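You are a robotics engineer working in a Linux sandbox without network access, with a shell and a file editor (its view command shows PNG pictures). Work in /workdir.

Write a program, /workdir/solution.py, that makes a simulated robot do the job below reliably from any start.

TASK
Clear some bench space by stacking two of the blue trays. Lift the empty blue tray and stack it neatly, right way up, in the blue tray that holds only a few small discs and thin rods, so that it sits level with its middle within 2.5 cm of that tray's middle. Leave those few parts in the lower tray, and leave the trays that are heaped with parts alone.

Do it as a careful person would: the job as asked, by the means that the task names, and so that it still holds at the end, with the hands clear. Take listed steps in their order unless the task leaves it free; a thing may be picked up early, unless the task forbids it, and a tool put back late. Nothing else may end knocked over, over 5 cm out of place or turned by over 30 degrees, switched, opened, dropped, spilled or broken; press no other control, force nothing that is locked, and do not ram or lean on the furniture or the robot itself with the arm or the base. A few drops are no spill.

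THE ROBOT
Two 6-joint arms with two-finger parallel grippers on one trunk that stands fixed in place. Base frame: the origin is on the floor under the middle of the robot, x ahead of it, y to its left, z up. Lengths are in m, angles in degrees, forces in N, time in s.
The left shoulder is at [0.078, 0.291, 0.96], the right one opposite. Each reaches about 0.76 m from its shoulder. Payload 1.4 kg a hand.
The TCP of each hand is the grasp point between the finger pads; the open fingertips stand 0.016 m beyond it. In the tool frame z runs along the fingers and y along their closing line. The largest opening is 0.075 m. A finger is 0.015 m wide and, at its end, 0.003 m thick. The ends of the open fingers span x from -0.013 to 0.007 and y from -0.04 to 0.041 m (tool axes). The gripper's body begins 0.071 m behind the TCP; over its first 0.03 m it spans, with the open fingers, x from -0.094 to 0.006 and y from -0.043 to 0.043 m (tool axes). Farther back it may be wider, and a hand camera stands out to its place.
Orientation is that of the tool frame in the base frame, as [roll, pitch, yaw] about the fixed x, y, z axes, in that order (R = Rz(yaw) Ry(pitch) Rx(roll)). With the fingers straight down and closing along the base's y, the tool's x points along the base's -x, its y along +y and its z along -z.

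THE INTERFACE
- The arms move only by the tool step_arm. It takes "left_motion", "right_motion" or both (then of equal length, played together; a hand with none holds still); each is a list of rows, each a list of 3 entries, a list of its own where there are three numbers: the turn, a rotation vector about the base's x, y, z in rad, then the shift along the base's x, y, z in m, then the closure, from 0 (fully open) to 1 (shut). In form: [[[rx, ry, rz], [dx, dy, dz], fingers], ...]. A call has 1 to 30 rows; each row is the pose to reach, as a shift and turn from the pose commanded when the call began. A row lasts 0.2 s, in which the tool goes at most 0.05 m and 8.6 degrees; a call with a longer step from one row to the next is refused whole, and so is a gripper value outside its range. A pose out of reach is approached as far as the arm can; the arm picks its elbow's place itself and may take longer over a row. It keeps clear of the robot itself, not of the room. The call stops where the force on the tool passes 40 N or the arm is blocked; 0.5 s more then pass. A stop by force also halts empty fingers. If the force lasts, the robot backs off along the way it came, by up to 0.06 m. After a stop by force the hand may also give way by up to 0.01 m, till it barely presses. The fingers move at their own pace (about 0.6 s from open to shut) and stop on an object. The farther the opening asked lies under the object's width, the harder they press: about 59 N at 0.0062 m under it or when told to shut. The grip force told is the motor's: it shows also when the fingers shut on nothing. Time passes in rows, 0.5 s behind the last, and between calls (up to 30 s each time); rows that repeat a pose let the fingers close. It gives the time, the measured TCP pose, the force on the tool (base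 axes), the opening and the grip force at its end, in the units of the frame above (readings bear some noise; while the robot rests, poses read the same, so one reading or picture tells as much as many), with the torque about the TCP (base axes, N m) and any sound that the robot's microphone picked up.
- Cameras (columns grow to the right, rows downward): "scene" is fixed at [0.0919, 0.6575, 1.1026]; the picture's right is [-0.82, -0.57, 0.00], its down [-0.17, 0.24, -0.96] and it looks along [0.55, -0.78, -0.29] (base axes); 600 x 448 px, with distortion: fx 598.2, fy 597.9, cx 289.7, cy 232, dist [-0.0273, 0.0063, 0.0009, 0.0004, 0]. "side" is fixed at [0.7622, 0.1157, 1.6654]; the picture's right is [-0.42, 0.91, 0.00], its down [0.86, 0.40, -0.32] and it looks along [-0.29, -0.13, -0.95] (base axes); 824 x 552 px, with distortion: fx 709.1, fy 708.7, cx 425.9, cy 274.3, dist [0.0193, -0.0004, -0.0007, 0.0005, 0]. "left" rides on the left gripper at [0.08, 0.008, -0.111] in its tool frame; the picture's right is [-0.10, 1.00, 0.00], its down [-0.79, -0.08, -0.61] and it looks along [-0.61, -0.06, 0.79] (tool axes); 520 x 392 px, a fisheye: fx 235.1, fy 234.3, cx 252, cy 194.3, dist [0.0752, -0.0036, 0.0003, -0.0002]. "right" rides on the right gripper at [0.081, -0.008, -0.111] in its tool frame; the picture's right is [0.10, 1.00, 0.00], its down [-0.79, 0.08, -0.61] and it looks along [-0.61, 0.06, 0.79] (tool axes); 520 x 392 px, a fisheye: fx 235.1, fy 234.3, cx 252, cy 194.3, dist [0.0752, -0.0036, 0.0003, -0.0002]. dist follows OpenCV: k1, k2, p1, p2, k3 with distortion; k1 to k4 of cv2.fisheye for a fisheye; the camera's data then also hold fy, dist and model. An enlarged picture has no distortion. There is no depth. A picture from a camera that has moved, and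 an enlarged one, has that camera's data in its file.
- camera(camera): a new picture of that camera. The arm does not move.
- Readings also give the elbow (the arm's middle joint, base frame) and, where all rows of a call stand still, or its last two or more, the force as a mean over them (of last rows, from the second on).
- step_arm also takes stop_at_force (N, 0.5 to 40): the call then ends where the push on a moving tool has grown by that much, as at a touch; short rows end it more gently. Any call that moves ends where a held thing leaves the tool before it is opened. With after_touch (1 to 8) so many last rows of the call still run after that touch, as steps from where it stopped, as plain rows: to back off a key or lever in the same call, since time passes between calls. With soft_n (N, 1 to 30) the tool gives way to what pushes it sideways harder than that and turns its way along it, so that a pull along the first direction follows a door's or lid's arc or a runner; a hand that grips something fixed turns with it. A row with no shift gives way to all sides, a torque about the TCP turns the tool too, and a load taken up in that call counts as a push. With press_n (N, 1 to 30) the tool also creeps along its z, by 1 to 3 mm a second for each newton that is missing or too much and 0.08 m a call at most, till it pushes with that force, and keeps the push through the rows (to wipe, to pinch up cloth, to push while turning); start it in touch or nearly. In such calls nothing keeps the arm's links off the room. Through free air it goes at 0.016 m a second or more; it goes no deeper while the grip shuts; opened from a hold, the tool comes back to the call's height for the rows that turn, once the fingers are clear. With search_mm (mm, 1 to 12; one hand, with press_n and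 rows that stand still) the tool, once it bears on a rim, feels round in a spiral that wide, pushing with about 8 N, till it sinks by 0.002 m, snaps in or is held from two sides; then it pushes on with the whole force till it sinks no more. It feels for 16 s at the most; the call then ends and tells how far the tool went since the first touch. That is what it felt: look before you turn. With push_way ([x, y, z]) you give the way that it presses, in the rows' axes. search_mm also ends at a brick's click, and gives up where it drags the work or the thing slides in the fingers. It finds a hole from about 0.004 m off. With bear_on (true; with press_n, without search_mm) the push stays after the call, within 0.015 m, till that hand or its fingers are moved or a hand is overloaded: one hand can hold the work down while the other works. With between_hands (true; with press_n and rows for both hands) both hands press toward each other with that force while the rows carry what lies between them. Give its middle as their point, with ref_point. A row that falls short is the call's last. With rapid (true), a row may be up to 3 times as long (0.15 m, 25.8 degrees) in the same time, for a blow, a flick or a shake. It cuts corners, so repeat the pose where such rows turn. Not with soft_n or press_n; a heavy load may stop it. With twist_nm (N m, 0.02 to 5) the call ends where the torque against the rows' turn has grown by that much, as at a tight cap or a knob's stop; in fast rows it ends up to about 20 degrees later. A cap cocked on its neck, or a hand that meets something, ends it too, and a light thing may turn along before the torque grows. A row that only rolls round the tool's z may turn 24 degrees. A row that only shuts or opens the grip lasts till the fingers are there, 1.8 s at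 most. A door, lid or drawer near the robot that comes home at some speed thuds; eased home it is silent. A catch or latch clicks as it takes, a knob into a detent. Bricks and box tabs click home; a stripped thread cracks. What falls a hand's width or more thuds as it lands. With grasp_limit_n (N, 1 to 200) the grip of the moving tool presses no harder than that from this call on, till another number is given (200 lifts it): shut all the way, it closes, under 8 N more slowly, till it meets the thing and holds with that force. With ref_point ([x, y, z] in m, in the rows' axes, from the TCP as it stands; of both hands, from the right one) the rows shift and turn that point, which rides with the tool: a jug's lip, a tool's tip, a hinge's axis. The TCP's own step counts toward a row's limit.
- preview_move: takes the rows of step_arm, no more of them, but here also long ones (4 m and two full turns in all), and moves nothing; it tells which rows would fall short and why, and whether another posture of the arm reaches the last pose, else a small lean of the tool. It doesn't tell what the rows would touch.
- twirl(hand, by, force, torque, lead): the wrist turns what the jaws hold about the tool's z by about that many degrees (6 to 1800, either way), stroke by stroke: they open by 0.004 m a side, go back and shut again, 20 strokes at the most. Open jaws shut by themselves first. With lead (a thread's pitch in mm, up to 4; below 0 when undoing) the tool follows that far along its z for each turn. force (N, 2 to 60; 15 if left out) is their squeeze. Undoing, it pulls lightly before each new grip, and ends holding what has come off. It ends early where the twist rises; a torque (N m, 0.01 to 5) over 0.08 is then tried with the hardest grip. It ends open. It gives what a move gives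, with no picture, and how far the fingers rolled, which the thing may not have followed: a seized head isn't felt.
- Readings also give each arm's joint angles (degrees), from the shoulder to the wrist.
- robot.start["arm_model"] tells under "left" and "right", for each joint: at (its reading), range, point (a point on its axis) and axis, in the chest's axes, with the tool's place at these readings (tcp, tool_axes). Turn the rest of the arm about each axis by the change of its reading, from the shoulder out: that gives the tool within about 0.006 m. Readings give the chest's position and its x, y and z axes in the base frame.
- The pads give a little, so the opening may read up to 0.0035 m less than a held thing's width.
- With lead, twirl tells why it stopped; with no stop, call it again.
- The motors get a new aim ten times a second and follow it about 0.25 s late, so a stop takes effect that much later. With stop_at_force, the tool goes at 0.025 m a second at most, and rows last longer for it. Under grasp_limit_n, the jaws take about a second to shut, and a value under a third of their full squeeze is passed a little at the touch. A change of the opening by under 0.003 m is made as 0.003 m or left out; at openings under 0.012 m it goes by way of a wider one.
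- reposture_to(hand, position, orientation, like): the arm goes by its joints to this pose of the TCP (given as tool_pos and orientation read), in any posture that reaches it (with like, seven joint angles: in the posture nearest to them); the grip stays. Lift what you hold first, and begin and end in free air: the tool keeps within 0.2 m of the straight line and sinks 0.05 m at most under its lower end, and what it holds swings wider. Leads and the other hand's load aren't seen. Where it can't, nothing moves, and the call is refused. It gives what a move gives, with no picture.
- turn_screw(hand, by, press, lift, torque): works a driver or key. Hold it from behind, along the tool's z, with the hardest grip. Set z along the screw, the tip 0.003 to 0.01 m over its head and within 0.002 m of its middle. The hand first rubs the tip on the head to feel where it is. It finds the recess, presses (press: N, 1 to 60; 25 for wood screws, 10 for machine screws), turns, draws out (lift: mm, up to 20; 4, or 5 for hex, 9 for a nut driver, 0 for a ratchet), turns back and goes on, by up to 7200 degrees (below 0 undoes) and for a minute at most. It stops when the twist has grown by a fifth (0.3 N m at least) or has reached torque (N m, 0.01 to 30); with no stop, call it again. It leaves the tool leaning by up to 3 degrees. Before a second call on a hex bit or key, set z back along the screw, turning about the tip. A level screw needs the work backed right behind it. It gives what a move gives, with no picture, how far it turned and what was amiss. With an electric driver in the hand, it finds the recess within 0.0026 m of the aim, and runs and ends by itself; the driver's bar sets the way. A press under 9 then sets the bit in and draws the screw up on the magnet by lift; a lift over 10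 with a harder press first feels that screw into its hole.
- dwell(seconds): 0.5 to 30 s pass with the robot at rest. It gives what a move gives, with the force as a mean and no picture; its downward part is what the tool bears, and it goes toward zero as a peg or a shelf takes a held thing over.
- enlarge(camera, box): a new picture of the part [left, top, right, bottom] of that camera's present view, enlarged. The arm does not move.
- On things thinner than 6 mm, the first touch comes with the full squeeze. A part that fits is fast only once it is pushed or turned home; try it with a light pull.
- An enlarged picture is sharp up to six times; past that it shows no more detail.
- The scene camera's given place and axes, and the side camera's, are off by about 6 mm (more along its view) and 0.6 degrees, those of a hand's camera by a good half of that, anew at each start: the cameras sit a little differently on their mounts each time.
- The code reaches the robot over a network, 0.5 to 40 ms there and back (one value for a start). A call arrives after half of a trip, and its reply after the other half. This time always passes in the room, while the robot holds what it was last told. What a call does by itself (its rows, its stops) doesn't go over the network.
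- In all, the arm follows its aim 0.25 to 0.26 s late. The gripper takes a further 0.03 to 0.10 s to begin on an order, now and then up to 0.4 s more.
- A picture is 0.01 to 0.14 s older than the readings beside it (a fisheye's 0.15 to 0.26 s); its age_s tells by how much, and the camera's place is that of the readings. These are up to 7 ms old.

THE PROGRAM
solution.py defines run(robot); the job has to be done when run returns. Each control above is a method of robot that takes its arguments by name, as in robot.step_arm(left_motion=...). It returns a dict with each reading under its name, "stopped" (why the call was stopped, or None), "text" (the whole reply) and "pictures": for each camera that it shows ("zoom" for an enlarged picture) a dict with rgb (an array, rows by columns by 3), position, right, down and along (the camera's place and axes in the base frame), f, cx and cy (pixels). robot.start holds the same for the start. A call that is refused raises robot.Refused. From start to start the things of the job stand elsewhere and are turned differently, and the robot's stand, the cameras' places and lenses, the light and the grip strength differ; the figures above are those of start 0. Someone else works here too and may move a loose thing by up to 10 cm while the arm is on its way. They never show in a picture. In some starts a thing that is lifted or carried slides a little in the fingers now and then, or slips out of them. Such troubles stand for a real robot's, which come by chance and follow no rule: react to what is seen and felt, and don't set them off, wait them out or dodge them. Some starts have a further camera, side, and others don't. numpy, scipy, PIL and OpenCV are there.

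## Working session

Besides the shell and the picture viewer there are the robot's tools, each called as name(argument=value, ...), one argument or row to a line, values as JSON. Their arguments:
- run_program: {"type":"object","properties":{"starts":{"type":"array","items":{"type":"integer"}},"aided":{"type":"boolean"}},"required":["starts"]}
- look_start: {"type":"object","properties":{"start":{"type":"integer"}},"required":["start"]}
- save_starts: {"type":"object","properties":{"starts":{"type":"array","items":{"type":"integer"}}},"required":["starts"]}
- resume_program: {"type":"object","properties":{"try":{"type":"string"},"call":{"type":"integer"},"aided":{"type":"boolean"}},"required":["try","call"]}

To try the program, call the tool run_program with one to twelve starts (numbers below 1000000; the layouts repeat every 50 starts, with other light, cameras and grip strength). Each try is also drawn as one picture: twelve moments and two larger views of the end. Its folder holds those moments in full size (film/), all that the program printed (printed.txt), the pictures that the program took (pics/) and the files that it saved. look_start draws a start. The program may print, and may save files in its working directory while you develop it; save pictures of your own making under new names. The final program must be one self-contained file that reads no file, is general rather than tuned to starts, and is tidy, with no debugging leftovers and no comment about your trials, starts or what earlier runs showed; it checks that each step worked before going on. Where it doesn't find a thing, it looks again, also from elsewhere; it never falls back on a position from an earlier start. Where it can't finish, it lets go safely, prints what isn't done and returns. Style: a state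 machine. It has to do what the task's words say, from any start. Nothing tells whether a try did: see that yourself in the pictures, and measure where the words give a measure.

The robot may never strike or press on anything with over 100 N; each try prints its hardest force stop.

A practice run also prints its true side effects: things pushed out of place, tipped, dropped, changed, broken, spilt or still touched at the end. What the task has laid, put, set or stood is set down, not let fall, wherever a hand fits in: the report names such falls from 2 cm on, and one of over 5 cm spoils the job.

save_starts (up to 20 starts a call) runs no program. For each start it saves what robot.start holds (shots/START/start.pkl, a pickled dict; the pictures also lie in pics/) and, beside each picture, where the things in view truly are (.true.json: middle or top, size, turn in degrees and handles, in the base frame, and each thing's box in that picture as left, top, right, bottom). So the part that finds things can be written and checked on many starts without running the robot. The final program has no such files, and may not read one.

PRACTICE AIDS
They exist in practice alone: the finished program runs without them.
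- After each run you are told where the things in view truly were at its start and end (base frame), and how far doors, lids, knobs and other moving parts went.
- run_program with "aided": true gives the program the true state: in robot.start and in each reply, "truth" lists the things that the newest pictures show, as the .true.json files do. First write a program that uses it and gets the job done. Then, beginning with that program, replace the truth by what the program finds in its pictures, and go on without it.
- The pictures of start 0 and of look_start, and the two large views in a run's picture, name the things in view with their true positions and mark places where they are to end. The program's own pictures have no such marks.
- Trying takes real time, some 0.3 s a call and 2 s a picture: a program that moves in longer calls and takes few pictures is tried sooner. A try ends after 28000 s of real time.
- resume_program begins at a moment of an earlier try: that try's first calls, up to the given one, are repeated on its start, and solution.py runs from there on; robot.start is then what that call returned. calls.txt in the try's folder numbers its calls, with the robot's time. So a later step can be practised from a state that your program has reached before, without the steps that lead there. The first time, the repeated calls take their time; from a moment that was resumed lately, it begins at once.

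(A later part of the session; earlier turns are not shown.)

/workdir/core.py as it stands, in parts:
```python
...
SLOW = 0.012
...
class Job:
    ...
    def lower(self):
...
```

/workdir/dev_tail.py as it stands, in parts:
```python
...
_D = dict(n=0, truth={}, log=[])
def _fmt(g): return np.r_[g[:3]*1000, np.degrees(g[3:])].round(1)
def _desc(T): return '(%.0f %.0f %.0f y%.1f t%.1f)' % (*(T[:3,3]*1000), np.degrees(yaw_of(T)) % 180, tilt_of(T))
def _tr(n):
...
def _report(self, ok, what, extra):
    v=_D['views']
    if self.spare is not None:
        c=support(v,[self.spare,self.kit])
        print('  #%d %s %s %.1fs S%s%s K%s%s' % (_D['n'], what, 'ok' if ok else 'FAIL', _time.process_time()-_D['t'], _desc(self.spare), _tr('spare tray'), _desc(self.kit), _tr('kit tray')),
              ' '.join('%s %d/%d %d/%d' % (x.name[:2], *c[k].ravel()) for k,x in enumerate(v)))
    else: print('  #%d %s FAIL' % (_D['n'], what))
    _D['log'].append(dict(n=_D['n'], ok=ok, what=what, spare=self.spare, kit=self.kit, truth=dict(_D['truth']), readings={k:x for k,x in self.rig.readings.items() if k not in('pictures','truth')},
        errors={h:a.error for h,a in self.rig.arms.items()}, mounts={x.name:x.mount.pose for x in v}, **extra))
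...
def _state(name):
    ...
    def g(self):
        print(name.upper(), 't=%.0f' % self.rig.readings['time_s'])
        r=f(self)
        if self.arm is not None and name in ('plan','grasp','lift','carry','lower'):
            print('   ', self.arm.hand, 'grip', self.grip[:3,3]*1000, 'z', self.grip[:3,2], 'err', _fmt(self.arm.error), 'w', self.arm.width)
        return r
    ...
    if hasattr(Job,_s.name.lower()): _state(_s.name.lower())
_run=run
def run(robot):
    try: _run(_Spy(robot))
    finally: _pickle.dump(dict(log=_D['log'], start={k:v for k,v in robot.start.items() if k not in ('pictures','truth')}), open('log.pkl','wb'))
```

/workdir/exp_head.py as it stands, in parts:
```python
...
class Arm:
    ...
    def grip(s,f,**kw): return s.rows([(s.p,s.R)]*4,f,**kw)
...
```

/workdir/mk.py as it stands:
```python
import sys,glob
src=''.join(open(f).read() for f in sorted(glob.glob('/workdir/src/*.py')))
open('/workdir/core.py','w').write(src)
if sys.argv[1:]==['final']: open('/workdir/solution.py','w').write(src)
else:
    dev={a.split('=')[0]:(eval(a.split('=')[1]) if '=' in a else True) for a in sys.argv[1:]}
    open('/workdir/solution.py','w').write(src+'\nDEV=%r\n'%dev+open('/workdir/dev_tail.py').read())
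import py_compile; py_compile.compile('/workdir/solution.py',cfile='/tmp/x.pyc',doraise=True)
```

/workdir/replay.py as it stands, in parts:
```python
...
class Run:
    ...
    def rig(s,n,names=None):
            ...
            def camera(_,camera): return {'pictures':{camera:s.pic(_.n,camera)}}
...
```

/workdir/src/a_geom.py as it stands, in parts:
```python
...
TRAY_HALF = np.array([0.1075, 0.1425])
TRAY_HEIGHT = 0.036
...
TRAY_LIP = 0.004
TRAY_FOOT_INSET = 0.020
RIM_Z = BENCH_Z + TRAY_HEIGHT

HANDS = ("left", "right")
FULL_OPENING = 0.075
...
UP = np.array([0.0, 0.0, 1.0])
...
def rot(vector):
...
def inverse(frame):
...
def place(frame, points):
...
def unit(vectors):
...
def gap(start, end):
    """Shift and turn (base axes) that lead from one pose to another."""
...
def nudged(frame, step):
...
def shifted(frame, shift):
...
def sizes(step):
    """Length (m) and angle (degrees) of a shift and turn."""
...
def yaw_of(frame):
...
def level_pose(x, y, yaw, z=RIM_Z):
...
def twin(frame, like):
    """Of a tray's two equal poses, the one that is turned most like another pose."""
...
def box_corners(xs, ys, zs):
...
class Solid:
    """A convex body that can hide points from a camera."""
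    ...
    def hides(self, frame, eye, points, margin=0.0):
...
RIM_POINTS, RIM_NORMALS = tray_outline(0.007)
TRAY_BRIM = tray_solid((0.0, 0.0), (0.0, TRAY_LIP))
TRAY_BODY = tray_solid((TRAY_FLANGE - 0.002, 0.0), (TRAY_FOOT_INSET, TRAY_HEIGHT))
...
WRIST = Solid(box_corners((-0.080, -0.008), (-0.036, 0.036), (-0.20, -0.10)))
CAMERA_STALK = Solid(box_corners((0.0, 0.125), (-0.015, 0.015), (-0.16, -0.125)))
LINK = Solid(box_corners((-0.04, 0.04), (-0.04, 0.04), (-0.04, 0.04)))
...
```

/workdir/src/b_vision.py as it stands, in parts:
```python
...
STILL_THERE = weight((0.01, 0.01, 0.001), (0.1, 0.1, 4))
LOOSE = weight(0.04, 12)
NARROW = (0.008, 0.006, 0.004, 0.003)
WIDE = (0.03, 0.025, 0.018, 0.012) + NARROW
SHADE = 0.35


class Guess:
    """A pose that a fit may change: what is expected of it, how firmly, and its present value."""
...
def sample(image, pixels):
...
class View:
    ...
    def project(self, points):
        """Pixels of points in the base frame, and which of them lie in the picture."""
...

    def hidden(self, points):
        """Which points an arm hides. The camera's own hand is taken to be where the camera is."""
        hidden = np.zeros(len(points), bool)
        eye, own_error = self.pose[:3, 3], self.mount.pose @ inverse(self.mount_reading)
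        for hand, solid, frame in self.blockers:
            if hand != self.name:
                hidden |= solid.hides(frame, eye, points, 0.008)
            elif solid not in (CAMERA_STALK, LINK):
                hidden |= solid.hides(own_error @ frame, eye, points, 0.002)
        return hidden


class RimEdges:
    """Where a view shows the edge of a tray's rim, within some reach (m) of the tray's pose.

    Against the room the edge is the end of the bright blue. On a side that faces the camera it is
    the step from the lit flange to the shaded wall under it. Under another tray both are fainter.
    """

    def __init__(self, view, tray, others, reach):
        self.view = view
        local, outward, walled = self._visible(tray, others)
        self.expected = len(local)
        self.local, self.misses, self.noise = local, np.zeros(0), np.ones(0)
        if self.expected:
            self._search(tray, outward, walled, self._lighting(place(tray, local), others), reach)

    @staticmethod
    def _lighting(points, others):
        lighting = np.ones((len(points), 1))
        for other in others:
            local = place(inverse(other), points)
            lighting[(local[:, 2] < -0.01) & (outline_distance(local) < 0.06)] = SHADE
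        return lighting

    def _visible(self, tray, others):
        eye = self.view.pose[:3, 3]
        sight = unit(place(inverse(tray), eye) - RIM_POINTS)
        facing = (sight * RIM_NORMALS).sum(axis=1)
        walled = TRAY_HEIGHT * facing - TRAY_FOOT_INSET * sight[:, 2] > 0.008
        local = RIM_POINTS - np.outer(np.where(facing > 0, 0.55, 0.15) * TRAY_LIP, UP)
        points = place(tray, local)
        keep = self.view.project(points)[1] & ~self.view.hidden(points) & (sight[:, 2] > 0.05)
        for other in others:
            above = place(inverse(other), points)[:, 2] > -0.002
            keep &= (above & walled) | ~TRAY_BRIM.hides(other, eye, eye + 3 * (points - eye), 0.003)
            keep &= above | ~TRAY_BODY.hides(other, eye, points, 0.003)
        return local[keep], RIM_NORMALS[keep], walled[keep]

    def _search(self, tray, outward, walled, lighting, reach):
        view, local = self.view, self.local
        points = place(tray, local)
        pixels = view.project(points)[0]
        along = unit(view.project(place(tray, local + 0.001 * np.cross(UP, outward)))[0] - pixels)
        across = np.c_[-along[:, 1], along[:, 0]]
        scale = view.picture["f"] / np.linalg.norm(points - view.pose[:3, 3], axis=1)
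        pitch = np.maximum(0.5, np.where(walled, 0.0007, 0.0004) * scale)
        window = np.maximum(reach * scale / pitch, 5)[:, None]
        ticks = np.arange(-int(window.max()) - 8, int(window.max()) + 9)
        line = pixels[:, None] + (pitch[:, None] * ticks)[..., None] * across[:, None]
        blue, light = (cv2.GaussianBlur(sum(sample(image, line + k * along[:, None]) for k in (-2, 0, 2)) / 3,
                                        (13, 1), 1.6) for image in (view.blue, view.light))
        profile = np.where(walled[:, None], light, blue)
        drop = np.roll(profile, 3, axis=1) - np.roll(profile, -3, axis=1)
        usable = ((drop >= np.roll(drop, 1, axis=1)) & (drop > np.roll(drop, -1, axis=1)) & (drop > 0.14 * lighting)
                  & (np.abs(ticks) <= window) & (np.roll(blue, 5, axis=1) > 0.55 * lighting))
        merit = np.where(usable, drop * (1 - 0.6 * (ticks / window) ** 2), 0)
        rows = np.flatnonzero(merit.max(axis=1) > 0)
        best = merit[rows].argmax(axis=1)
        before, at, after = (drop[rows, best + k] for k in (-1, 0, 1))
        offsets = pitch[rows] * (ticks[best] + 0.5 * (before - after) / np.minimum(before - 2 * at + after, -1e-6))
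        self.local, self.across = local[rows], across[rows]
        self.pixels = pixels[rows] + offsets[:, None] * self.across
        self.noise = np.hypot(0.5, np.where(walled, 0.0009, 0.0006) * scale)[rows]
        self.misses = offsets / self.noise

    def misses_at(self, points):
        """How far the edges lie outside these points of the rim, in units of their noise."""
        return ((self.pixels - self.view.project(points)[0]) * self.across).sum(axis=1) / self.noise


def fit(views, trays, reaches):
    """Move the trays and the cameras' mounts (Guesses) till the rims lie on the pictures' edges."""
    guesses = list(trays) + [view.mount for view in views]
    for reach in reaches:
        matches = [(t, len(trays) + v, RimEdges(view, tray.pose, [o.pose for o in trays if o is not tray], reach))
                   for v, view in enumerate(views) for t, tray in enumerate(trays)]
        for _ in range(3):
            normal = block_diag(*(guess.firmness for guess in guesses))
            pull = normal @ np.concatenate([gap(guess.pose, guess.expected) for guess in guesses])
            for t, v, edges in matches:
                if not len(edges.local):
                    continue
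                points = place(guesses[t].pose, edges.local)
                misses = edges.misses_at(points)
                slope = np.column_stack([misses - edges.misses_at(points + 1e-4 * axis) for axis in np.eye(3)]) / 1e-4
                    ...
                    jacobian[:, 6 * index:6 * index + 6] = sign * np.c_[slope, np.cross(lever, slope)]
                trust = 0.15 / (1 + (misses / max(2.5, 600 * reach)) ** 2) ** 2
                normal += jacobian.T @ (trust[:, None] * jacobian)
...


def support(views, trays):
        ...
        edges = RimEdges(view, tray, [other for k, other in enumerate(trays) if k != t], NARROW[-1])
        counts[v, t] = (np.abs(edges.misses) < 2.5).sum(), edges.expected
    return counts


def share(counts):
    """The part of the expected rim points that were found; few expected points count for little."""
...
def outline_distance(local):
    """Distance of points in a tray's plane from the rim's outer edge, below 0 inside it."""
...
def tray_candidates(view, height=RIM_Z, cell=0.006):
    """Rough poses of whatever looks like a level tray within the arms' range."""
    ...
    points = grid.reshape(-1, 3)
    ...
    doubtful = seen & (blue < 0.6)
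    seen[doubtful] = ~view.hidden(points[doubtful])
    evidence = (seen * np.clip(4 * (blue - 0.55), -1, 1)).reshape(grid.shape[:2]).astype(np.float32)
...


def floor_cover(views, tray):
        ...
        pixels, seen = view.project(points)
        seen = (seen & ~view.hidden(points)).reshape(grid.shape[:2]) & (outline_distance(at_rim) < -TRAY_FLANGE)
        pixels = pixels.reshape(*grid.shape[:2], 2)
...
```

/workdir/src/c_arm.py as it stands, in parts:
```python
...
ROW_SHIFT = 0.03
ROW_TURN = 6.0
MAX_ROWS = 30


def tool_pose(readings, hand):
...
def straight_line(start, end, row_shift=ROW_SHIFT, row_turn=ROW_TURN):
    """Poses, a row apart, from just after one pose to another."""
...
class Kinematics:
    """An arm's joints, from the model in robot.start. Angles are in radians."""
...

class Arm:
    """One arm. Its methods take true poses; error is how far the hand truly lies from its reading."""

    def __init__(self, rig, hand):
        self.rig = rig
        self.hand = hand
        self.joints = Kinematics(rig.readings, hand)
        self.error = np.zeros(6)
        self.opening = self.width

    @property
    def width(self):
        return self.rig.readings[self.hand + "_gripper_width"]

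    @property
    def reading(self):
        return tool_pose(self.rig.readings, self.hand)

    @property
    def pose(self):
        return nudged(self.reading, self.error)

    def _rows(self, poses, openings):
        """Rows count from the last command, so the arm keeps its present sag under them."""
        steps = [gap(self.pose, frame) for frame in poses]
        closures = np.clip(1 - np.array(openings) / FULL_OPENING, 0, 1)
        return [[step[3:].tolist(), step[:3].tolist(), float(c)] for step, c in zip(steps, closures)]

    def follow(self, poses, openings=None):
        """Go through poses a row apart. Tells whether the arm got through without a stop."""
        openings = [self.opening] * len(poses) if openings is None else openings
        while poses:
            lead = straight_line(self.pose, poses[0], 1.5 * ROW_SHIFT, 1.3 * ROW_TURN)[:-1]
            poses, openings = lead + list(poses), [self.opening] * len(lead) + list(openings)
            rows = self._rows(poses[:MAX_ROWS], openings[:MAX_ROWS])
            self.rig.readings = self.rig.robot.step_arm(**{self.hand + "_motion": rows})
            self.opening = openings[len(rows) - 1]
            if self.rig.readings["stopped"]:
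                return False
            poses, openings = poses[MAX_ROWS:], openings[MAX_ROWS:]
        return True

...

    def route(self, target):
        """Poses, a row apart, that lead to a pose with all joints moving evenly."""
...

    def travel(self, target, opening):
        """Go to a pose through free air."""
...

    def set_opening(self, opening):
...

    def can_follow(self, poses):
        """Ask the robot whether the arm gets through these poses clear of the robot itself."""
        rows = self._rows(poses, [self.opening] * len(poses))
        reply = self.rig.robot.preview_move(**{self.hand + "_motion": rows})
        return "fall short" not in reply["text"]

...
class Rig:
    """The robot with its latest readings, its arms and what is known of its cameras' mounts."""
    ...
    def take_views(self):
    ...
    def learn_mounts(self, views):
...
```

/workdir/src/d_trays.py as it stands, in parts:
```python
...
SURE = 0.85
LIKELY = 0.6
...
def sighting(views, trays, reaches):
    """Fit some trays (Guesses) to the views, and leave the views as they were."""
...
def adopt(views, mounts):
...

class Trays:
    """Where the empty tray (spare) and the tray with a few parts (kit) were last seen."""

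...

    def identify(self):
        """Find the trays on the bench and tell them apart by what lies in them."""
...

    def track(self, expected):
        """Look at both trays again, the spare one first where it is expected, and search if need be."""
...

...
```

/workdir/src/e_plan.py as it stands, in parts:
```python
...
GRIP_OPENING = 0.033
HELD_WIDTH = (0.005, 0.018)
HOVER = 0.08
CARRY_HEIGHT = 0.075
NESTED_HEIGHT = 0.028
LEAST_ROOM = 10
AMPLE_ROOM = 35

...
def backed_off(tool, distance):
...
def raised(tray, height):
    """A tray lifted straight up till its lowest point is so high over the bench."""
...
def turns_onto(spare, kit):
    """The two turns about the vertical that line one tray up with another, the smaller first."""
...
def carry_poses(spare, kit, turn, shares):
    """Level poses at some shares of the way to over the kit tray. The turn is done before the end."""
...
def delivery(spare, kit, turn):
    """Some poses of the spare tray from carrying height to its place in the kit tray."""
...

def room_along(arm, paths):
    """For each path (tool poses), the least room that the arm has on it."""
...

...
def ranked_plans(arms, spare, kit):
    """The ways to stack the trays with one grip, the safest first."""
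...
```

View /workdir/pics/m.png

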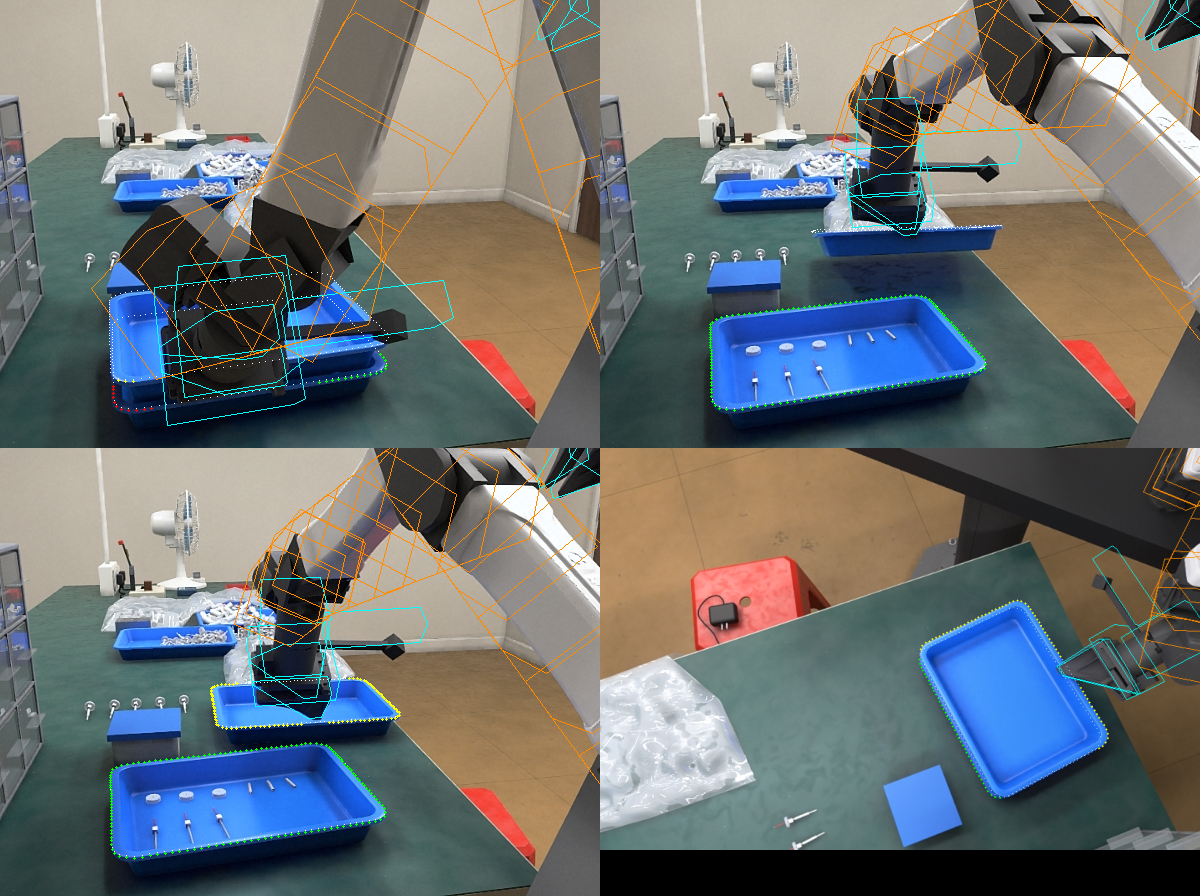

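```bash
cd /workdir && python - <<'EOF'
p='src/a_geom.py'; s=open(p).read()
s=s.replace("CAMERA_STALK = Solid(box_corners((0.0, 0.125), (-0.015, 0.015), (-0.16, -0.125)))","CAMERA_STALK = Solid(box_corners((0.0, 0.1), (-0.015, 0.015), (-0.125, -0.095)))")
s=s.replace("TRAY_FOOT_INSET = 0.020\n","TRAY_FOOT_INSET = 0.020\nNESTED_HEIGHT = 0.028\n")
open(p,'w').write(s)

p='src/b_vision.py'; s=open(p).read()
old=s[s.index("    def hidden(self, points):"):s.index("class RimEdges")]
new='''    def behind_own_hand(self, points):
        """Which points the camera's own hand hides. That hand truly is where the camera is."""
        hidden = np.zeros(len(points), bool)
        error = self.mount.pose @ inverse(self.mount_reading)
        for hand, solid, frame in self.blockers:
            if hand == self.name and solid not in (CAMERA_STALK, LINK):
                hidden |= solid.hides(error @ frame, self.pose[:3, 3], points, 0.002)
        return hidden

    def maybe_hidden(self, points):
        hidden = self.behind_own_hand(points)
        for hand, solid, frame in self.blockers:
            if hand != self.name:
                hidden |= solid.hides(frame, self.pose[:3, 3], points, 0.008)
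        return hidden


'''
s=s.replace(old,new).replace("view.hidden(points[doubtful])","view.maybe_hidden(points[doubtful])").replace("(seen & ~view.hidden(points))","(seen & ~view.maybe_hidden(points))")
s=s.replace("& ~self.view.hidden(points) &","& ~self.view.behind_own_hand(points) &")
old=s[s.index("class RimEdges"):s.index("def fit(")]
new='''class RimEdges:
    """Where a view shows the edge of a tray's rim, within some reach (m) of the tray's pose.

    Against the room the edge is the end of the bright blue. On a side that faces the camera it is
    the step from the lit flange to the shaded wall under it. Under another tray both are fainter.
    """

    def __init__(self, view, tray, others, reach):
        self.view = view
        self.local, self.misses, self.expected = np.zeros((0, 3)), np.zeros(0), 0
        local, outward, walled, shaded = self._visible(tray, others)
        if len(local):
            doubtful = view.maybe_hidden(place(tray, local))
            rows = self._search(tray, local, outward, walled, shaded, np.where(doubtful, NARROW[-1], reach))
            self.expected = (~doubtful).sum() + (doubtful[rows] & (np.abs(self.misses) < ON_EDGE)).sum()

    def _visible(self, tray, others):
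        """The rim's points that can show an edge, their normals, and what kind of edge that is."""
        eye = self.view.pose[:3, 3]
        sight = unit(place(inverse(tray), eye) - RIM_POINTS)
        facing = (sight * RIM_NORMALS).sum(axis=1)
        walled = TRAY_HEIGHT * facing - TRAY_FOOT_INSET * sight[:, 2] > 0.008
        points = place(tray, RIM_POINTS)
        keep = self.view.project(points)[1] & ~self.view.behind_own_hand(points) & (sight[:, 2] > 0.05)
        shaded = np.zeros(len(points), bool)
        for other in others:
            beside = place(inverse(other), points)
            above = beside[:, 2] > -0.002
            shaded |= (beside[:, 2] < -0.01) & (outline_distance(beside) < 0.06)
            keep &= (above & walled) | ~TRAY_BRIM.hides(other, eye, eye + 3 * (points - eye), 0.003)
            keep &= above | ~TRAY_BODY.hides(other, eye, points, 0.003)
        down_the_lip = np.where(facing > 0, np.where(shaded, LIP[0], LIP[1]), LIP[2])
        local = RIM_POINTS - np.outer(down_the_lip * TRAY_LIP, UP)
        return local[keep], RIM_NORMALS[keep], walled[keep], shaded[keep]

    def _search(self, tray, local, outward, walled, shaded, reach):
        """Look across the rim for its edge. Tells at which of the points one was found."""
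        view = self.view
        points = place(tray, local)
        pixels = view.project(points)[0]
        along = unit(view.project(place(tray, local + 0.001 * np.cross(UP, outward)))[0] - pixels)
        across = np.c_[-along[:, 1], along[:, 0]]
        scale = view.picture["f"] / np.linalg.norm(points - view.pose[:3, 3], axis=1)
        pitch = np.maximum(0.5, np.where(walled, 0.0007, 0.0004) * scale)
        window = np.maximum(reach * scale / pitch, 5)[:, None]
        ticks = np.arange(-int(window.max()) - 8, int(window.max()) + 9)
        line = pixels[:, None] + (pitch[:, None] * ticks)[..., None] * across[:, None]
        blue, light = (cv2.GaussianBlur(sum(sample(image, line + k * along[:, None]) for k in (-2, 0, 2)) / 3,
                                        (13, 1), 1.6) / np.where(shaded, SHADE, 1)[:, None]
                       for image in (view.blue, view.light))
        profile = np.where(walled[:, None], light, blue)
        drop = np.roll(profile, 3, axis=1) - np.roll(profile, -3, axis=1)
        usable = ((drop >= np.roll(drop, 1, axis=1)) & (drop > np.roll(drop, -1, axis=1)) & (drop > 0.14)
                  & (np.abs(ticks) <= window) & (np.roll(blue, 5, axis=1) > 0.55))
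        merit = np.where(usable, drop * (1 - 0.6 * (ticks / window) ** 2), 0)
        rows = np.flatnonzero(merit.max(axis=1) > 0)
        best = merit[rows].argmax(axis=1)
        before, at, after = (drop[rows, best + k] for k in (-1, 0, 1))
        offsets = pitch[rows] * (ticks[best] + 0.5 * (before - after) / np.minimum(before - 2 * at + after, -1e-6))
        self.local, self.across = local[rows], across[rows]
        self.pixels = pixels[rows] + offsets[:, None] * self.across
        self.noise = np.hypot(0.5, np.where(walled, 0.0009, 0.0006) * scale)[rows]
        self.misses = offsets / self.noise
        return rows

    def misses_at(self, points):
        """How far the edges lie outside these points of the rim, in units of their noise."""
        return ((self.pixels - self.view.project(points)[0]) * self.across).sum(axis=1) / self.noise


'''
s=s.replace(old,new).replace("SHADE = 0.35\n","SHADE = 0.35\nON_EDGE = 2.5\nLIP = [1.0, 0.55, 0.15]\n").replace("(np.abs(edges.misses) < 2.5).sum()","(np.abs(edges.misses) < ON_EDGE).sum()").replace("max(2.5, 600 * reach)","max(ON_EDGE, 600 * reach)")
open(p,'w').write(s)

p='src/c_arm.py'; s=open(p).read()
old=s[s.index("class Arm:"):s.index("    def route(self")]
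new='''class Arm:
    """One arm. Its methods take true poses; error is how far the hand truly lies from its reading."""

    def __init__(self, rig, hand):
        self.rig = rig
        self.hand = hand
        self.joints = Kinematics(rig.readings, hand)
        self.error = np.zeros(6)
        self.command = self.reading
        self.opening = self.width

    @property
    def width(self):
        return self.rig.readings[self.hand + "_gripper_width"]

    @property
    def reading(self):
        return tool_pose(self.rig.readings, self.hand)

    @property
    def pose(self):
        return nudged(self.reading, self.error)

    def _rows(self, steps, openings):
        closures = np.clip(1 - np.array(openings) / FULL_OPENING, 0, 1)
        return {self.hand + "_motion": [[step[3:].tolist(), step[:3].tolist(), float(closure)]
                                        for step, closure in zip(steps, closures)]}

    def follow(self, poses, openings=None):
        """Go through poses a row apart. Tells whether the arm got through without a stop.

        Rows count from the last command, so the arm keeps its present sag under them.
        """
        openings = [self.opening] * len(poses) if openings is None else openings
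        while poses:
            lead = straight_line(self.pose, poses[0], 1.5 * ROW_SHIFT, 1.3 * ROW_TURN)[:-1]
            poses, openings = lead + poses, [self.opening] * len(lead) + openings
            steps = [gap(self.pose, frame) for frame in poses[:MAX_ROWS]]
            self.rig.readings = self.rig.robot.step_arm(**self._rows(steps, openings))
            self.opening = openings[len(steps) - 1]
            if self.rig.readings["stopped"]:
                self.command = self.reading
                return False
            self.command = nudged(self.command, steps[-1])
            poses, openings = poses[MAX_ROWS:], openings[MAX_ROWS:]
        return True

    def move(self, target, row_shift=ROW_SHIFT, tries=1, tolerance=0.002):
        """Go straight to a pose, then make up for sag and friction till it is reached."""
        for _ in range(tries):
            if not self.follow(straight_line(self.pose, target, row_shift, ROW_TURN * row_shift / ROW_SHIFT)):
                return False
            length, angle = sizes(gap(self.pose, target))
            if length < tolerance and angle < 250 * tolerance:
                break
        return True

    def unload(self):
        """Command the pose that the hand already has, so that it no longer bears or pushes anything."""
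        return self.move(nudged(self.pose, gap(self.command, self.reading)), SLOW)

'''
s=s.replace(old,new)
s=s.replace('''        rows = self._rows(poses, [self.opening] * len(poses))
        reply = self.rig.robot.preview_move(**{self.hand + "_motion": rows})
        return "fall short" not in reply["text"]''','''        rows = self._rows([gap(self.pose, frame) for frame in poses], [self.opening] * len(poses))
        return "fall short" not in self.rig.robot.preview_move(**rows)["text"]''')
s=s.replace("MAX_ROWS = 30\n","MAX_ROWS = 30\nSLOW = 0.012\n")
open(p,'w').write(s)

p='src/e_plan.py'; s=open(p).read()
s=s.replace("NESTED_HEIGHT = 0.028\n","")
s=s.replace("def room_along(",'''def entering(kit, corner, lean, press, depth):
    """The spare tray's pose with one corner of its foot at some depth in the kit tray.

    The tray leans down to that corner (signs of x and y) by a share of ENTRY_LEAN, and the corner
    is shifted by press towards the two walls that meet there.
    """
    foot = FOOT * (*corner, 1)
    axes = rot(lean * ENTRY_LEAN * (-corner[1], corner[0], 0))
    return kit @ pose(axes, (*(foot[:2] + press * corner), -depth)) @ pose(origin=-foot)


def is_nested(spare, kit):
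    """Whether all four corners of the spare tray's foot are inside the kit tray."""
    corners = place(inverse(twin(kit, spare)) @ spare, FOOT * box_corners((-1, 1), (-1, 1), [1]))
    return corners[:, 2].max() < -0.002 and np.linalg.norm(corners[:, :2].mean(axis=0)) < 0.01


def room_along(''')
s=s.replace("LEAST_ROOM = 10\n",'''FOOT = np.r_[TRAY_HALF - 0.012, -TRAY_HEIGHT]
ENTRY_LEAN = np.radians([3.0, 4.0, 0.0])
ENTRY_START = (1.0, -0.007, -0.012)
ENTRY_STAGES = [(1.0, -0.007, 0.008), (1.0, 0.003, 0.008), (0.6, 0.003, 0.008), (0.3, 0.003, 0.008),
                (0.0, 0.002, 0.010)]
LEAST_ROOM = 10
''')
open(p,'w').write(s)

p='src/d_trays.py'; s=open(p).read()
old=s[s.index("    def track(self"):]
new='''    def track(self, expected, pivot=None):
        """Look at both trays again, and search for one that is not where it was expected.

        A pivot is the point at which the spare tray is held, and about which it may have swung.
        """
        views = self.rig.take_views()
        best = self._best(views, [(expected, self.kit, reaches) for reaches in (NARROW, WIDE)])
        if min(best.shares) < SURE:
            best = self._best(views, self._elsewhere(views, expected, pivot, best), best)
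        if min(best.shares) < LIKELY:
            return False
        self.spare, self.kit = twin(best.poses[0], expected), twin(best.poses[1], self.kit)
        adopt(views, best.mounts)
        self.rig.learn_mounts(views)
        return True

    @staticmethod
    def _best(views, seeds, best=None):
        for spare, kit, reaches in seeds:
            level = level_pose(*kit[:2, 3], yaw_of(kit))
            found = sighting(views, [Guess(spare, LOOSE), Guess(level, STILL_THERE)], reaches)
            if collide(*found.poses):
                found = found._replace(shares=[0.0, 0.0])
            if best is None or sum(found.shares) > sum(best.shares) + 0.03:
                best = found
            if min(best.shares) > SURE:
                break
        return best

    def _elsewhere(self, views, expected, pivot, best):
        """Seeds for a tray that has swung in the hand, fallen or been moved."""
        spare, kit = (tray if part > LIKELY else old
                      for tray, part, old in zip(best.poses, best.shares, (expected, self.kit)))
        if best.shares[1] < SURE:
            yield from ((spare, rough, WIDE) for rough in candidates_near(views, kit, [RIM_Z]))
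        if best.shares[0] < SURE and pivot is not None:
            for angle, axis in itertools.product((0.25, -0.25, 0.5, -0.5, 0.75, -0.75), expected[:3, :2].T):
                yield pose(rot(angle * axis), pivot) @ shifted(expected, -pivot), kit, WIDE
        elif best.shares[0] < SURE:
            yield from ((rough, kit, WIDE) for rough in candidates_near(views, spare, RIM_Z + np.array([0, 0.025])))
'''
s=s.replace(old,new)
s=s.replace("class Trays:",'''def candidates_near(views, tray, heights):
    for height, view in itertools.product(heights, views):
        yield from (rough for rough in tray_candidates(view, height) if sizes(gap(rough, tray))[0] < 0.2)


def collide(spare, kit):
    """Whether the spare tray's rim would pass through the kit tray or the bench."""
    rim = place(inverse(kit) @ spare, RIM_POINTS)
    return rim[:, 2].min() < -TRAY_HEIGHT or ((outline_distance(rim) < -0.004) & (rim[:, 2] < 0.006)).any()


class Trays:''')
open(p,'w').write(s)
EOF
cat > src/f_job.py <<'EOF'


# ----------------------------------------------------------------------------- state machine

LOOKOUTS = [(np.array([x, y, RIM_Z]), height)
            for x, y, height in ((0.52, 0.03, 1.11), (0.45, 0.2, 1.18), (0.55, -0.15, 1.18), (0.4, 0.0, 1.25))]


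class State(Enum):
    SURVEY = auto()
    PLAN = auto()
    APPROACH = auto()
    GRASP = auto()
    LIFT = auto()
    CARRY = auto()
    ALIGN = auto()
    INSERT = auto()
    PUT_BACK = auto()
    RELEASE = auto()
    GIVE_UP = auto()
    END = auto()


MOST_VISITS = {State.SURVEY: 12, State.GRASP: 6, State.CARRY: 20, State.ALIGN: 16, State.INSERT: 8}


class Job:
    """Each state is a method that acts, checks the result and returns the next state."""

    def __init__(self, robot):
        self.rig = Rig(robot)
        self.trays = Trays(self.rig)
        self.visits = Counter()
        self.blind_looks = 0
        self.arm = None
        self.grip = None
        self.source = None
        self.corner = None

    def run(self):
        state = State.SURVEY
        while state is not State.END:
            self.visits[state] += 1
            if self.visits[state] > MOST_VISITS.get(state, np.inf):
                state = State.GIVE_UP
            state = getattr(self, state.name.lower())()

    @property
    def holding(self):
        return self.arm is not None and self.arm.opening == 0 and HELD_WIDTH[0] < self.arm.width < HELD_WIDTH[1]

    def survey(self):
        """With both hands up and clear, find the trays and see whether they are stacked."""
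        trays = self.trays
        for arm in self.rig.arms.values():
            lookout = arm.lookout(*LOOKOUTS[self.blind_looks % len(LOOKOUTS)])
            if sizes(gap(arm.pose, lookout))[0] > 0.04:
                arm.travel(lookout, GRIP_OPENING)
        if not ((trays.spare is not None and trays.track(trays.spare)) or trays.identify()):
            self.blind_looks += 1
            return State.SURVEY
        if is_nested(trays.spare, trays.kit):
            print("Done: the empty tray sits level in the tray with the few parts.")
            return State.END
        return State.PLAN

    def plan(self):
        """Choose the hand and the grip."""
        for plan in ranked_plans(self.rig.arms.values(), self.trays.spare, self.trays.kit)[:12]:
            route = plan.arm.route(shifted(plan.tools[0], OVER_HOVER * UP))
            if plan.arm.can_follow(route[::-3][::-1] + plan.tools):
                self.arm, self.grip = plan.arm, plan.grip
                return State.APPROACH
        return State.GIVE_UP

    def approach(self):
        """Bring the hand over the wall that it is to pinch."""
        hover = backed_off(self.trays.spare @ self.grip, HOVER)
        arrived = self.arm.travel(shifted(hover, OVER_HOVER * UP), GRIP_OPENING) and self.arm.move(hover)
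        return State.GRASP if arrived and self._still_there() else self._withdraw()

    def grasp(self):
        """Put the fingers round the wall, see that they are, and shut them."""
        arm, trays = self.arm, self.trays
        for distance in (HOVER / 2, 0.0, 0.0, 0.0):
            if not (arm.move(backed_off(trays.spare @ self.grip, distance), SLOW, 3) and self._still_there()):
                break
            length, angle = sizes(gap(arm.pose, trays.spare @ self.grip))
            if length < 0.005 and angle < 3:
                arm.set_opening(0.0)
                self.source = trays.spare
                return State.LIFT if self.holding else State.RELEASE
        return self._withdraw()

    def lift(self):
        """Raise the tray, level, till all of it is at carrying height."""
        for _ in range(3):
            spare = self.trays.spare
            self.arm.move(level_pose(*spare[:2, 3], yaw_of(spare), RIM_Z + CARRY_HEIGHT) @ self.grip, SLOW, 2)
            if not self._watch():
                break
            if place(self.trays.spare, RIM_POINTS)[:, 2].min() > RIM_Z + CARRY_HEIGHT - 0.012:
                return State.CARRY
        return State.PUT_BACK

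    def carry(self):
        """Carry the tray one leg of the way to over the kit tray."""
        spare, kit = self.trays.spare, self.trays.kit
        turn = self._turn_within_reach()
        if turn is None:
            return State.PUT_BACK
        length = np.linalg.norm((kit - spare)[:2, 3])
        legs = int(max(length / 0.2, abs(turn) / 0.8)) + 1
        rows = int(max(length / 0.02, abs(turn) / 0.06) / legs) + 1
        tools = [tray @ self.grip for tray in carry_poses(spare, kit, turn, np.arange(1, rows + 1) / rows / legs)]
        self.arm.follow(tools) and self.arm.move(tools[-1], SLOW)
        if not self._watch():
            return State.PUT_BACK
        return State.ALIGN if self._over_kit() else State.CARRY

    def align(self):
        """Hold the tray just over the kit tray's rim, leaning down to a corner away from the hand."""
        away = np.abs(self.grip[:2, 3]).argmax()
        self.corner = np.full(2, (-1.0) ** self.visits[State.INSERT])
        self.corner[away] = -np.sign(self.grip[away, 3])
        self.arm.move(self._entering(*ENTRY_START) @ self.grip, SLOW, 3)
        if not self._watch():
            return State.PUT_BACK
        if not self._over_kit():
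            return State.LIFT
        length, angle = sizes(gap(self._entering(*ENTRY_START), self.trays.spare))
        return State.INSERT if length < 0.005 and angle < 1.5 else State.ALIGN

    def insert(self):
        """Dip the low corner in, slide it up to the kit tray's walls, and let the rest down."""
        for stage in ENTRY_STAGES:
            if not self.arm.move(self._entering(*stage) @ self.grip, SLOW / 3, 3, 0.0015):
                break
            if DEV.get('stages'): self._watch2(stage)
        if not self._watch():
            return State.PUT_BACK
        return State.RELEASE if is_nested(self.trays.spare, self.trays.kit) else State.ALIGN

    def put_back(self):
        """Set the tray down where it was taken from, to begin again."""
        for tray in (self.arm.pose @ inverse(self.grip), self.source):
            if self.holding:
                self.arm.move(raised(tray, CARRY_HEIGHT) @ self.grip, SLOW)
        if self.holding:
            self.arm.move(self.source @ self.grip, SLOW, 3)
            self.trays.spare = self.source
        return State.RELEASE

    def release(self):
        """Let the tray's support take its weight, then open the fingers as they draw back."""
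        arm = self.arm
        arm.unload()
        parts = np.minimum(np.arange(1, 8) / 5, 1)
        arm.follow([backed_off(arm.pose, 0.008 * part) for part in parts],
                   list(arm.width + (GRIP_OPENING - arm.width) * parts))
        return self._withdraw()

    def give_up(self):
        if self.holding:
            self.put_back()
            self.release()
        print("Not done: the empty tray could not be seen to sit level in the tray with the few parts.")
        return State.END

    def _withdraw(self):
        """Draw the open fingers back along themselves, then up."""
        start = self.arm.pose
        for distance in (0.015, 0.03, 0.06):
            self.arm.move(backed_off(start, distance), SLOW)
        self.arm.move(shifted(self.arm.pose, OVER_HOVER * UP))
        return State.SURVEY

    def _still_there(self):
        """Look at the trays. Tells whether both stand where they stood."""
        before = self.trays.spare, self.trays.kit
        if not self.trays.track(self.trays.spare):
            return False
        steps = [sizes(gap(old, new)) for old, new in zip(before, (self.trays.spare, self.trays.kit))]
        return all(length < 0.012 and angle < 5 for length, angle in steps)

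    def _watch(self):
        """Look at the trays and measure how the held one lies in the hand. Tells whether it is still held."""
        expected = self.arm.pose @ inverse(self.grip)
        if not self.holding or not self.trays.track(expected, self.arm.pose[:3, 3]):
            self.trays.spare = expected
            return False
        self.grip = inverse(self.trays.spare) @ self.arm.pose
        return self.holding

    def _turn_within_reach(self):
        spare, kit = self.trays.spare, self.trays.kit
        turns = turns_onto(spare, kit)
        rooms = room_along(self.arm, [[tray @ self.grip for tray in delivery(spare, kit, turn)] for turn in turns])
        best = 0 if rooms[0] > min(rooms[1], LEAST_ROOM) else 1
        return turns[best] if rooms[best] > 0 else None

    def _over_kit(self):
        offset = gap(twin(self.trays.kit, self.trays.spare), self.trays.spare)
        return np.linalg.norm(offset[:2]) < 0.035 and abs(offset[5]) < 0.15

    def _entering(self, lean, press, depth):
        return entering(twin(self.trays.kit, self.trays.spare), self.corner, lean, press, depth)


def run(robot):
    Job(robot).run()
EOF
sed -i 's/^HOVER = 0.08/HOVER = 0.08\nOVER_HOVER = 0.05/' src/e_plan.py
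python - <<'EOF'
p='/workdir/dev_tail.py'; s=open(p).read()
s=s.replace("_run=run\n",'''def _watch2(self, stage):
    self.rig.robot.camera(camera='side') if False else None
    print('    stage', stage, 'hand miss', _fmt(gap(self._entering(*stage)@self.grip, self.arm.pose)), 'lead', _fmt(gap(self.arm.reading, self.arm.command)), 'F', self.rig.readings[self.arm.hand+'_ft_force'])
Job._watch2=_watch2
_run=run
''')
s=s.replace("""('plan','grasp','lift','carry','lower'):
            print('   ', self.arm.hand, 'grip', self.grip[:3,3]*1000, 'z', self.grip[:3,2], 'err', _fmt(self.arm.error), 'w', self.arm.width)""","""('plan','grasp','lift','align','insert'):
            rel=inverse(twin(self.trays.kit,self.trays.spare))@self.trays.spare
            print('   ', self.arm.hand, 'grip', (self.grip[:3,3]*1000).round(0), 'z', self.grip[:3,2], 'err', _fmt(self.arm.error), 'w', self.arm.width,
                  *(('rel', _fmt(gap(np.eye(4),rel)), 'corners', (place(rel, FOOT*box_corners((-1,1),(-1,1),[1]))[:,2]*1000).round(1)) if name in ('align','insert') else ()))""")
s=s.replace("' '.join('%s %d/%d %d/%d' % (x.name[:2], *c[k].ravel()) for k,x in enumerate(v)))","'%.2f %.2f' % (share(c[:,0]), share(c[:,1])))")
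s=s.replace("print(name.upper(), 't=%.0f' % self.rig.readings['time_s'])","print(name.upper(), 't=%.0f' % self.rig.readings['time_s']); _D['job']=self")
s=s.replace("def _desc(T)","_print=print; _out=open('dev.txt','w')\ndef print(*a,**k):\n    _print(*a,**k,file=_out,flush=True)\n    if isinstance(a[0],str) and a[0].startswith(('Done','Not done','SUMMARY')): _print(*a,**k)\ndef _desc(T)")
s=s.replace("    finally: _pickle","    finally:\n        print('SUMMARY', ' '.join('%s:%d'%(k.name[:4],v) for k,v in _D['job'].visits.items()), 'fails', sum(not e['ok'] for e in _D['log']))\n        _pickle")
open(p,'w').write(s)
EOF
python t7.py -q 005_start0 005_start8; python t7.py -n -q 005_start0 005_start8; python mk.py stages
```

```text
005_start0 ok 13/13 near: max|err| [0.6 0.8 1.7 0.6] mean [ 0.2 -0.4  1.3] min share [0.95 0.91] far max [5.9 2.5 1.5 0.7]
005_start8 ok 13/13 near: max|err| [0.9 1.3 0.5 0.5] mean [ 0.7 -0.9  0.3] min share [0.96 0.95] far max [1.4 2.9 0.5 0.3]
005_start0 ok 13/13 near: max|err| [0.8 1.7 1.8 0.4] mean [ 0.3 -0.9  1.3] min share [0.85 0.86] far max [9.2 5.9 5.9 1.6]
005_start8 ok 13/13 near: max|err| [1.2 1.6 0.7 0.5] mean [ 1.  -1.2  0.3] min share [0.95 0.95] far max [2.  3.9 0.9 0.4]
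```

run_program(
  starts=[0,1,13],
  aided=true,
)

```text
start 0: the program ran to its end; ended at 96 s after 119 calls; force stops 0; side effects: none; picture: runs/010_start0/film.png
truly, at the start (base frame, m): spare tray middle [0.627, -0.125, 0.768], turned 135.0 degrees; kit tray middle [0.504, 0.182, 0.768], turned -39.0 degrees; wired heater core middle [0.507, 0.211, 0.757], turned 56.0 degrees; insulating sleeve middle [0.5, 0.084, 0.755], turned 61.0 degrees; insulating sleeve middle [0.517, 0.105, 0.755], turned 52.0 degrees; insulating sleeve middle [0.534, 0.126, 0.755], turned 43.0 degrees; wired heater core middle [0.528, 0.242, 0.757], turned 52.0 degrees; wired heater core middle [0.548, 0.272, 0.757], turned 49.0 degrees
truly, at the end (base frame, m): spare tray middle [0.504, 0.188, 0.797], turned 142.0 degrees; kit tray middle [0.504, 0.188, 0.768], turned -39.0 degrees; top left small parts cabinet drawer middle [0.7, 0.481, 0.984], slid to 0.0 (shut 0.0, open 0.125)
truly, parts that move: top left small parts cabinet drawer slides from 0 (shut) to 125 (open) mm: 0 at the start, 0 to 0 on the way, 0 at the end
Done: the empty tray sits level in the tray with the few parts.
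SUMMARY SURV:3 PLAN:2 APPR:2 GRAS:2 LIFT:1 CARR:2 ALIG:1 INSE:1 RELE:1 fails 0

start 1: the program ran to its end; ended at 108 s after 136 calls; force stops 0; side effects: none; picture: runs/010_start1/film.png
truly, at the start (base frame, m): spare tray middle [0.611, -0.064, 0.768], turned 135.0 degrees; kit tray middle [0.511, 0.255, 0.768], turned -140.0 degrees; insulating sleeve middle [0.416, 0.278, 0.755], turned -40.0 degrees; insulating sleeve middle [0.433, 0.258, 0.755], turned -49.0 degrees; insulating sleeve middle [0.451, 0.237, 0.755], turned -58.0 degrees; wired heater core middle [0.539, 0.246, 0.757], turned -45.0 degrees; wired heater core middle [0.565, 0.22, 0.757], turned -49.0 degrees; wired heater core middle [0.591, 0.194, 0.757], turned -53.0 degrees
truly, at the end (base frame, m): spare tray middle [0.52, 0.257, 0.797], turned -140.0 degrees; kit tray middle [0.519, 0.257, 0.768], turned -140.0 degrees
truly, parts that move: middle left small parts cabinet drawer slides from 0 (shut) to 125 (open) mm: 0 at the start, 0 to 0 on the way, 0 at the end; bottom left small parts cabinet drawer slides from 0 (shut) to 125 (open) mm: 0 at the start, 0 to 0 on the way, 0 at the end; bottom second small parts cabinet drawer slides from 0 (shut) to 125 (open) mm: 0 at the start, 0 to 0 on the way, 0 at the end; middle second small parts cabinet drawer slides from 0 (shut) to 125 (open) mm: 0 at the start, 0 to 0 on the way, 0 at the end
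Done: the empty tray sits level in the tray with the few parts.
SUMMARY SURV:3 PLAN:2 APPR:2 GRAS:2 LIFT:1 CARR:2 ALIG:2 INSE:1 RELE:1 fails 0

start 13: the program ran to its end; ended at 95 s after 116 calls; force stops 0; side effects: none; picture: runs/010_start13/film.png
truly, at the start (base frame, m): spare tray middle [0.613, -0.053, 0.768], turned 135.0 degrees; kit tray middle [0.486, 0.205, 0.768], turned -137.0 degrees; insulating sleeve middle [0.39, 0.223, 0.755], turned -37.0 degrees; insulating sleeve middle [0.409, 0.204, 0.755], turned -46.0 degrees; insulating sleeve middle [0.427, 0.184, 0.755], turned -55.0 degrees; wired heater core middle [0.515, 0.198, 0.757], turned -42.0 degrees; wired heater core middle [0.542, 0.173, 0.757], turned -46.0 degrees; wired heater core middle [0.57, 0.148, 0.757], turned -50.0 degrees; plastic shell middle [0.669, 0.45, 0.869], turned 45.0 degrees; plastic shell middle [0.69, 0.472, 0.869], turned 49.0 degrees; fibre wick middle [0.738, 0.383, 0.867], turned 45.0 degrees
truly, at the end (base frame, m): spare tray middle [0.491, 0.206, 0.797], turned -137.0 degrees; kit tray middle [0.491, 0.205, 0.768], turned -136.0 degrees; top left small parts cabinet drawer middle [0.7, 0.481, 0.984], slid to 0.0 (shut 0.0, open 0.125); plastic shell middle [0.669, 0.45, 0.869], turned 45.0 degrees
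truly, parts that move: top left small parts cabinet drawer slides from 0 (shut) to 125 (open) mm: 0 at the start, 0 to 0 on the way, 0 at the end
Done: the empty tray sits level in the tray with the few parts.
SUMMARY SURV:3 PLAN:2 APPR:2 GRAS:1 LIFT:1 CARR:2 ALIG:1 INSE:1 RELE:1 fails 0
```

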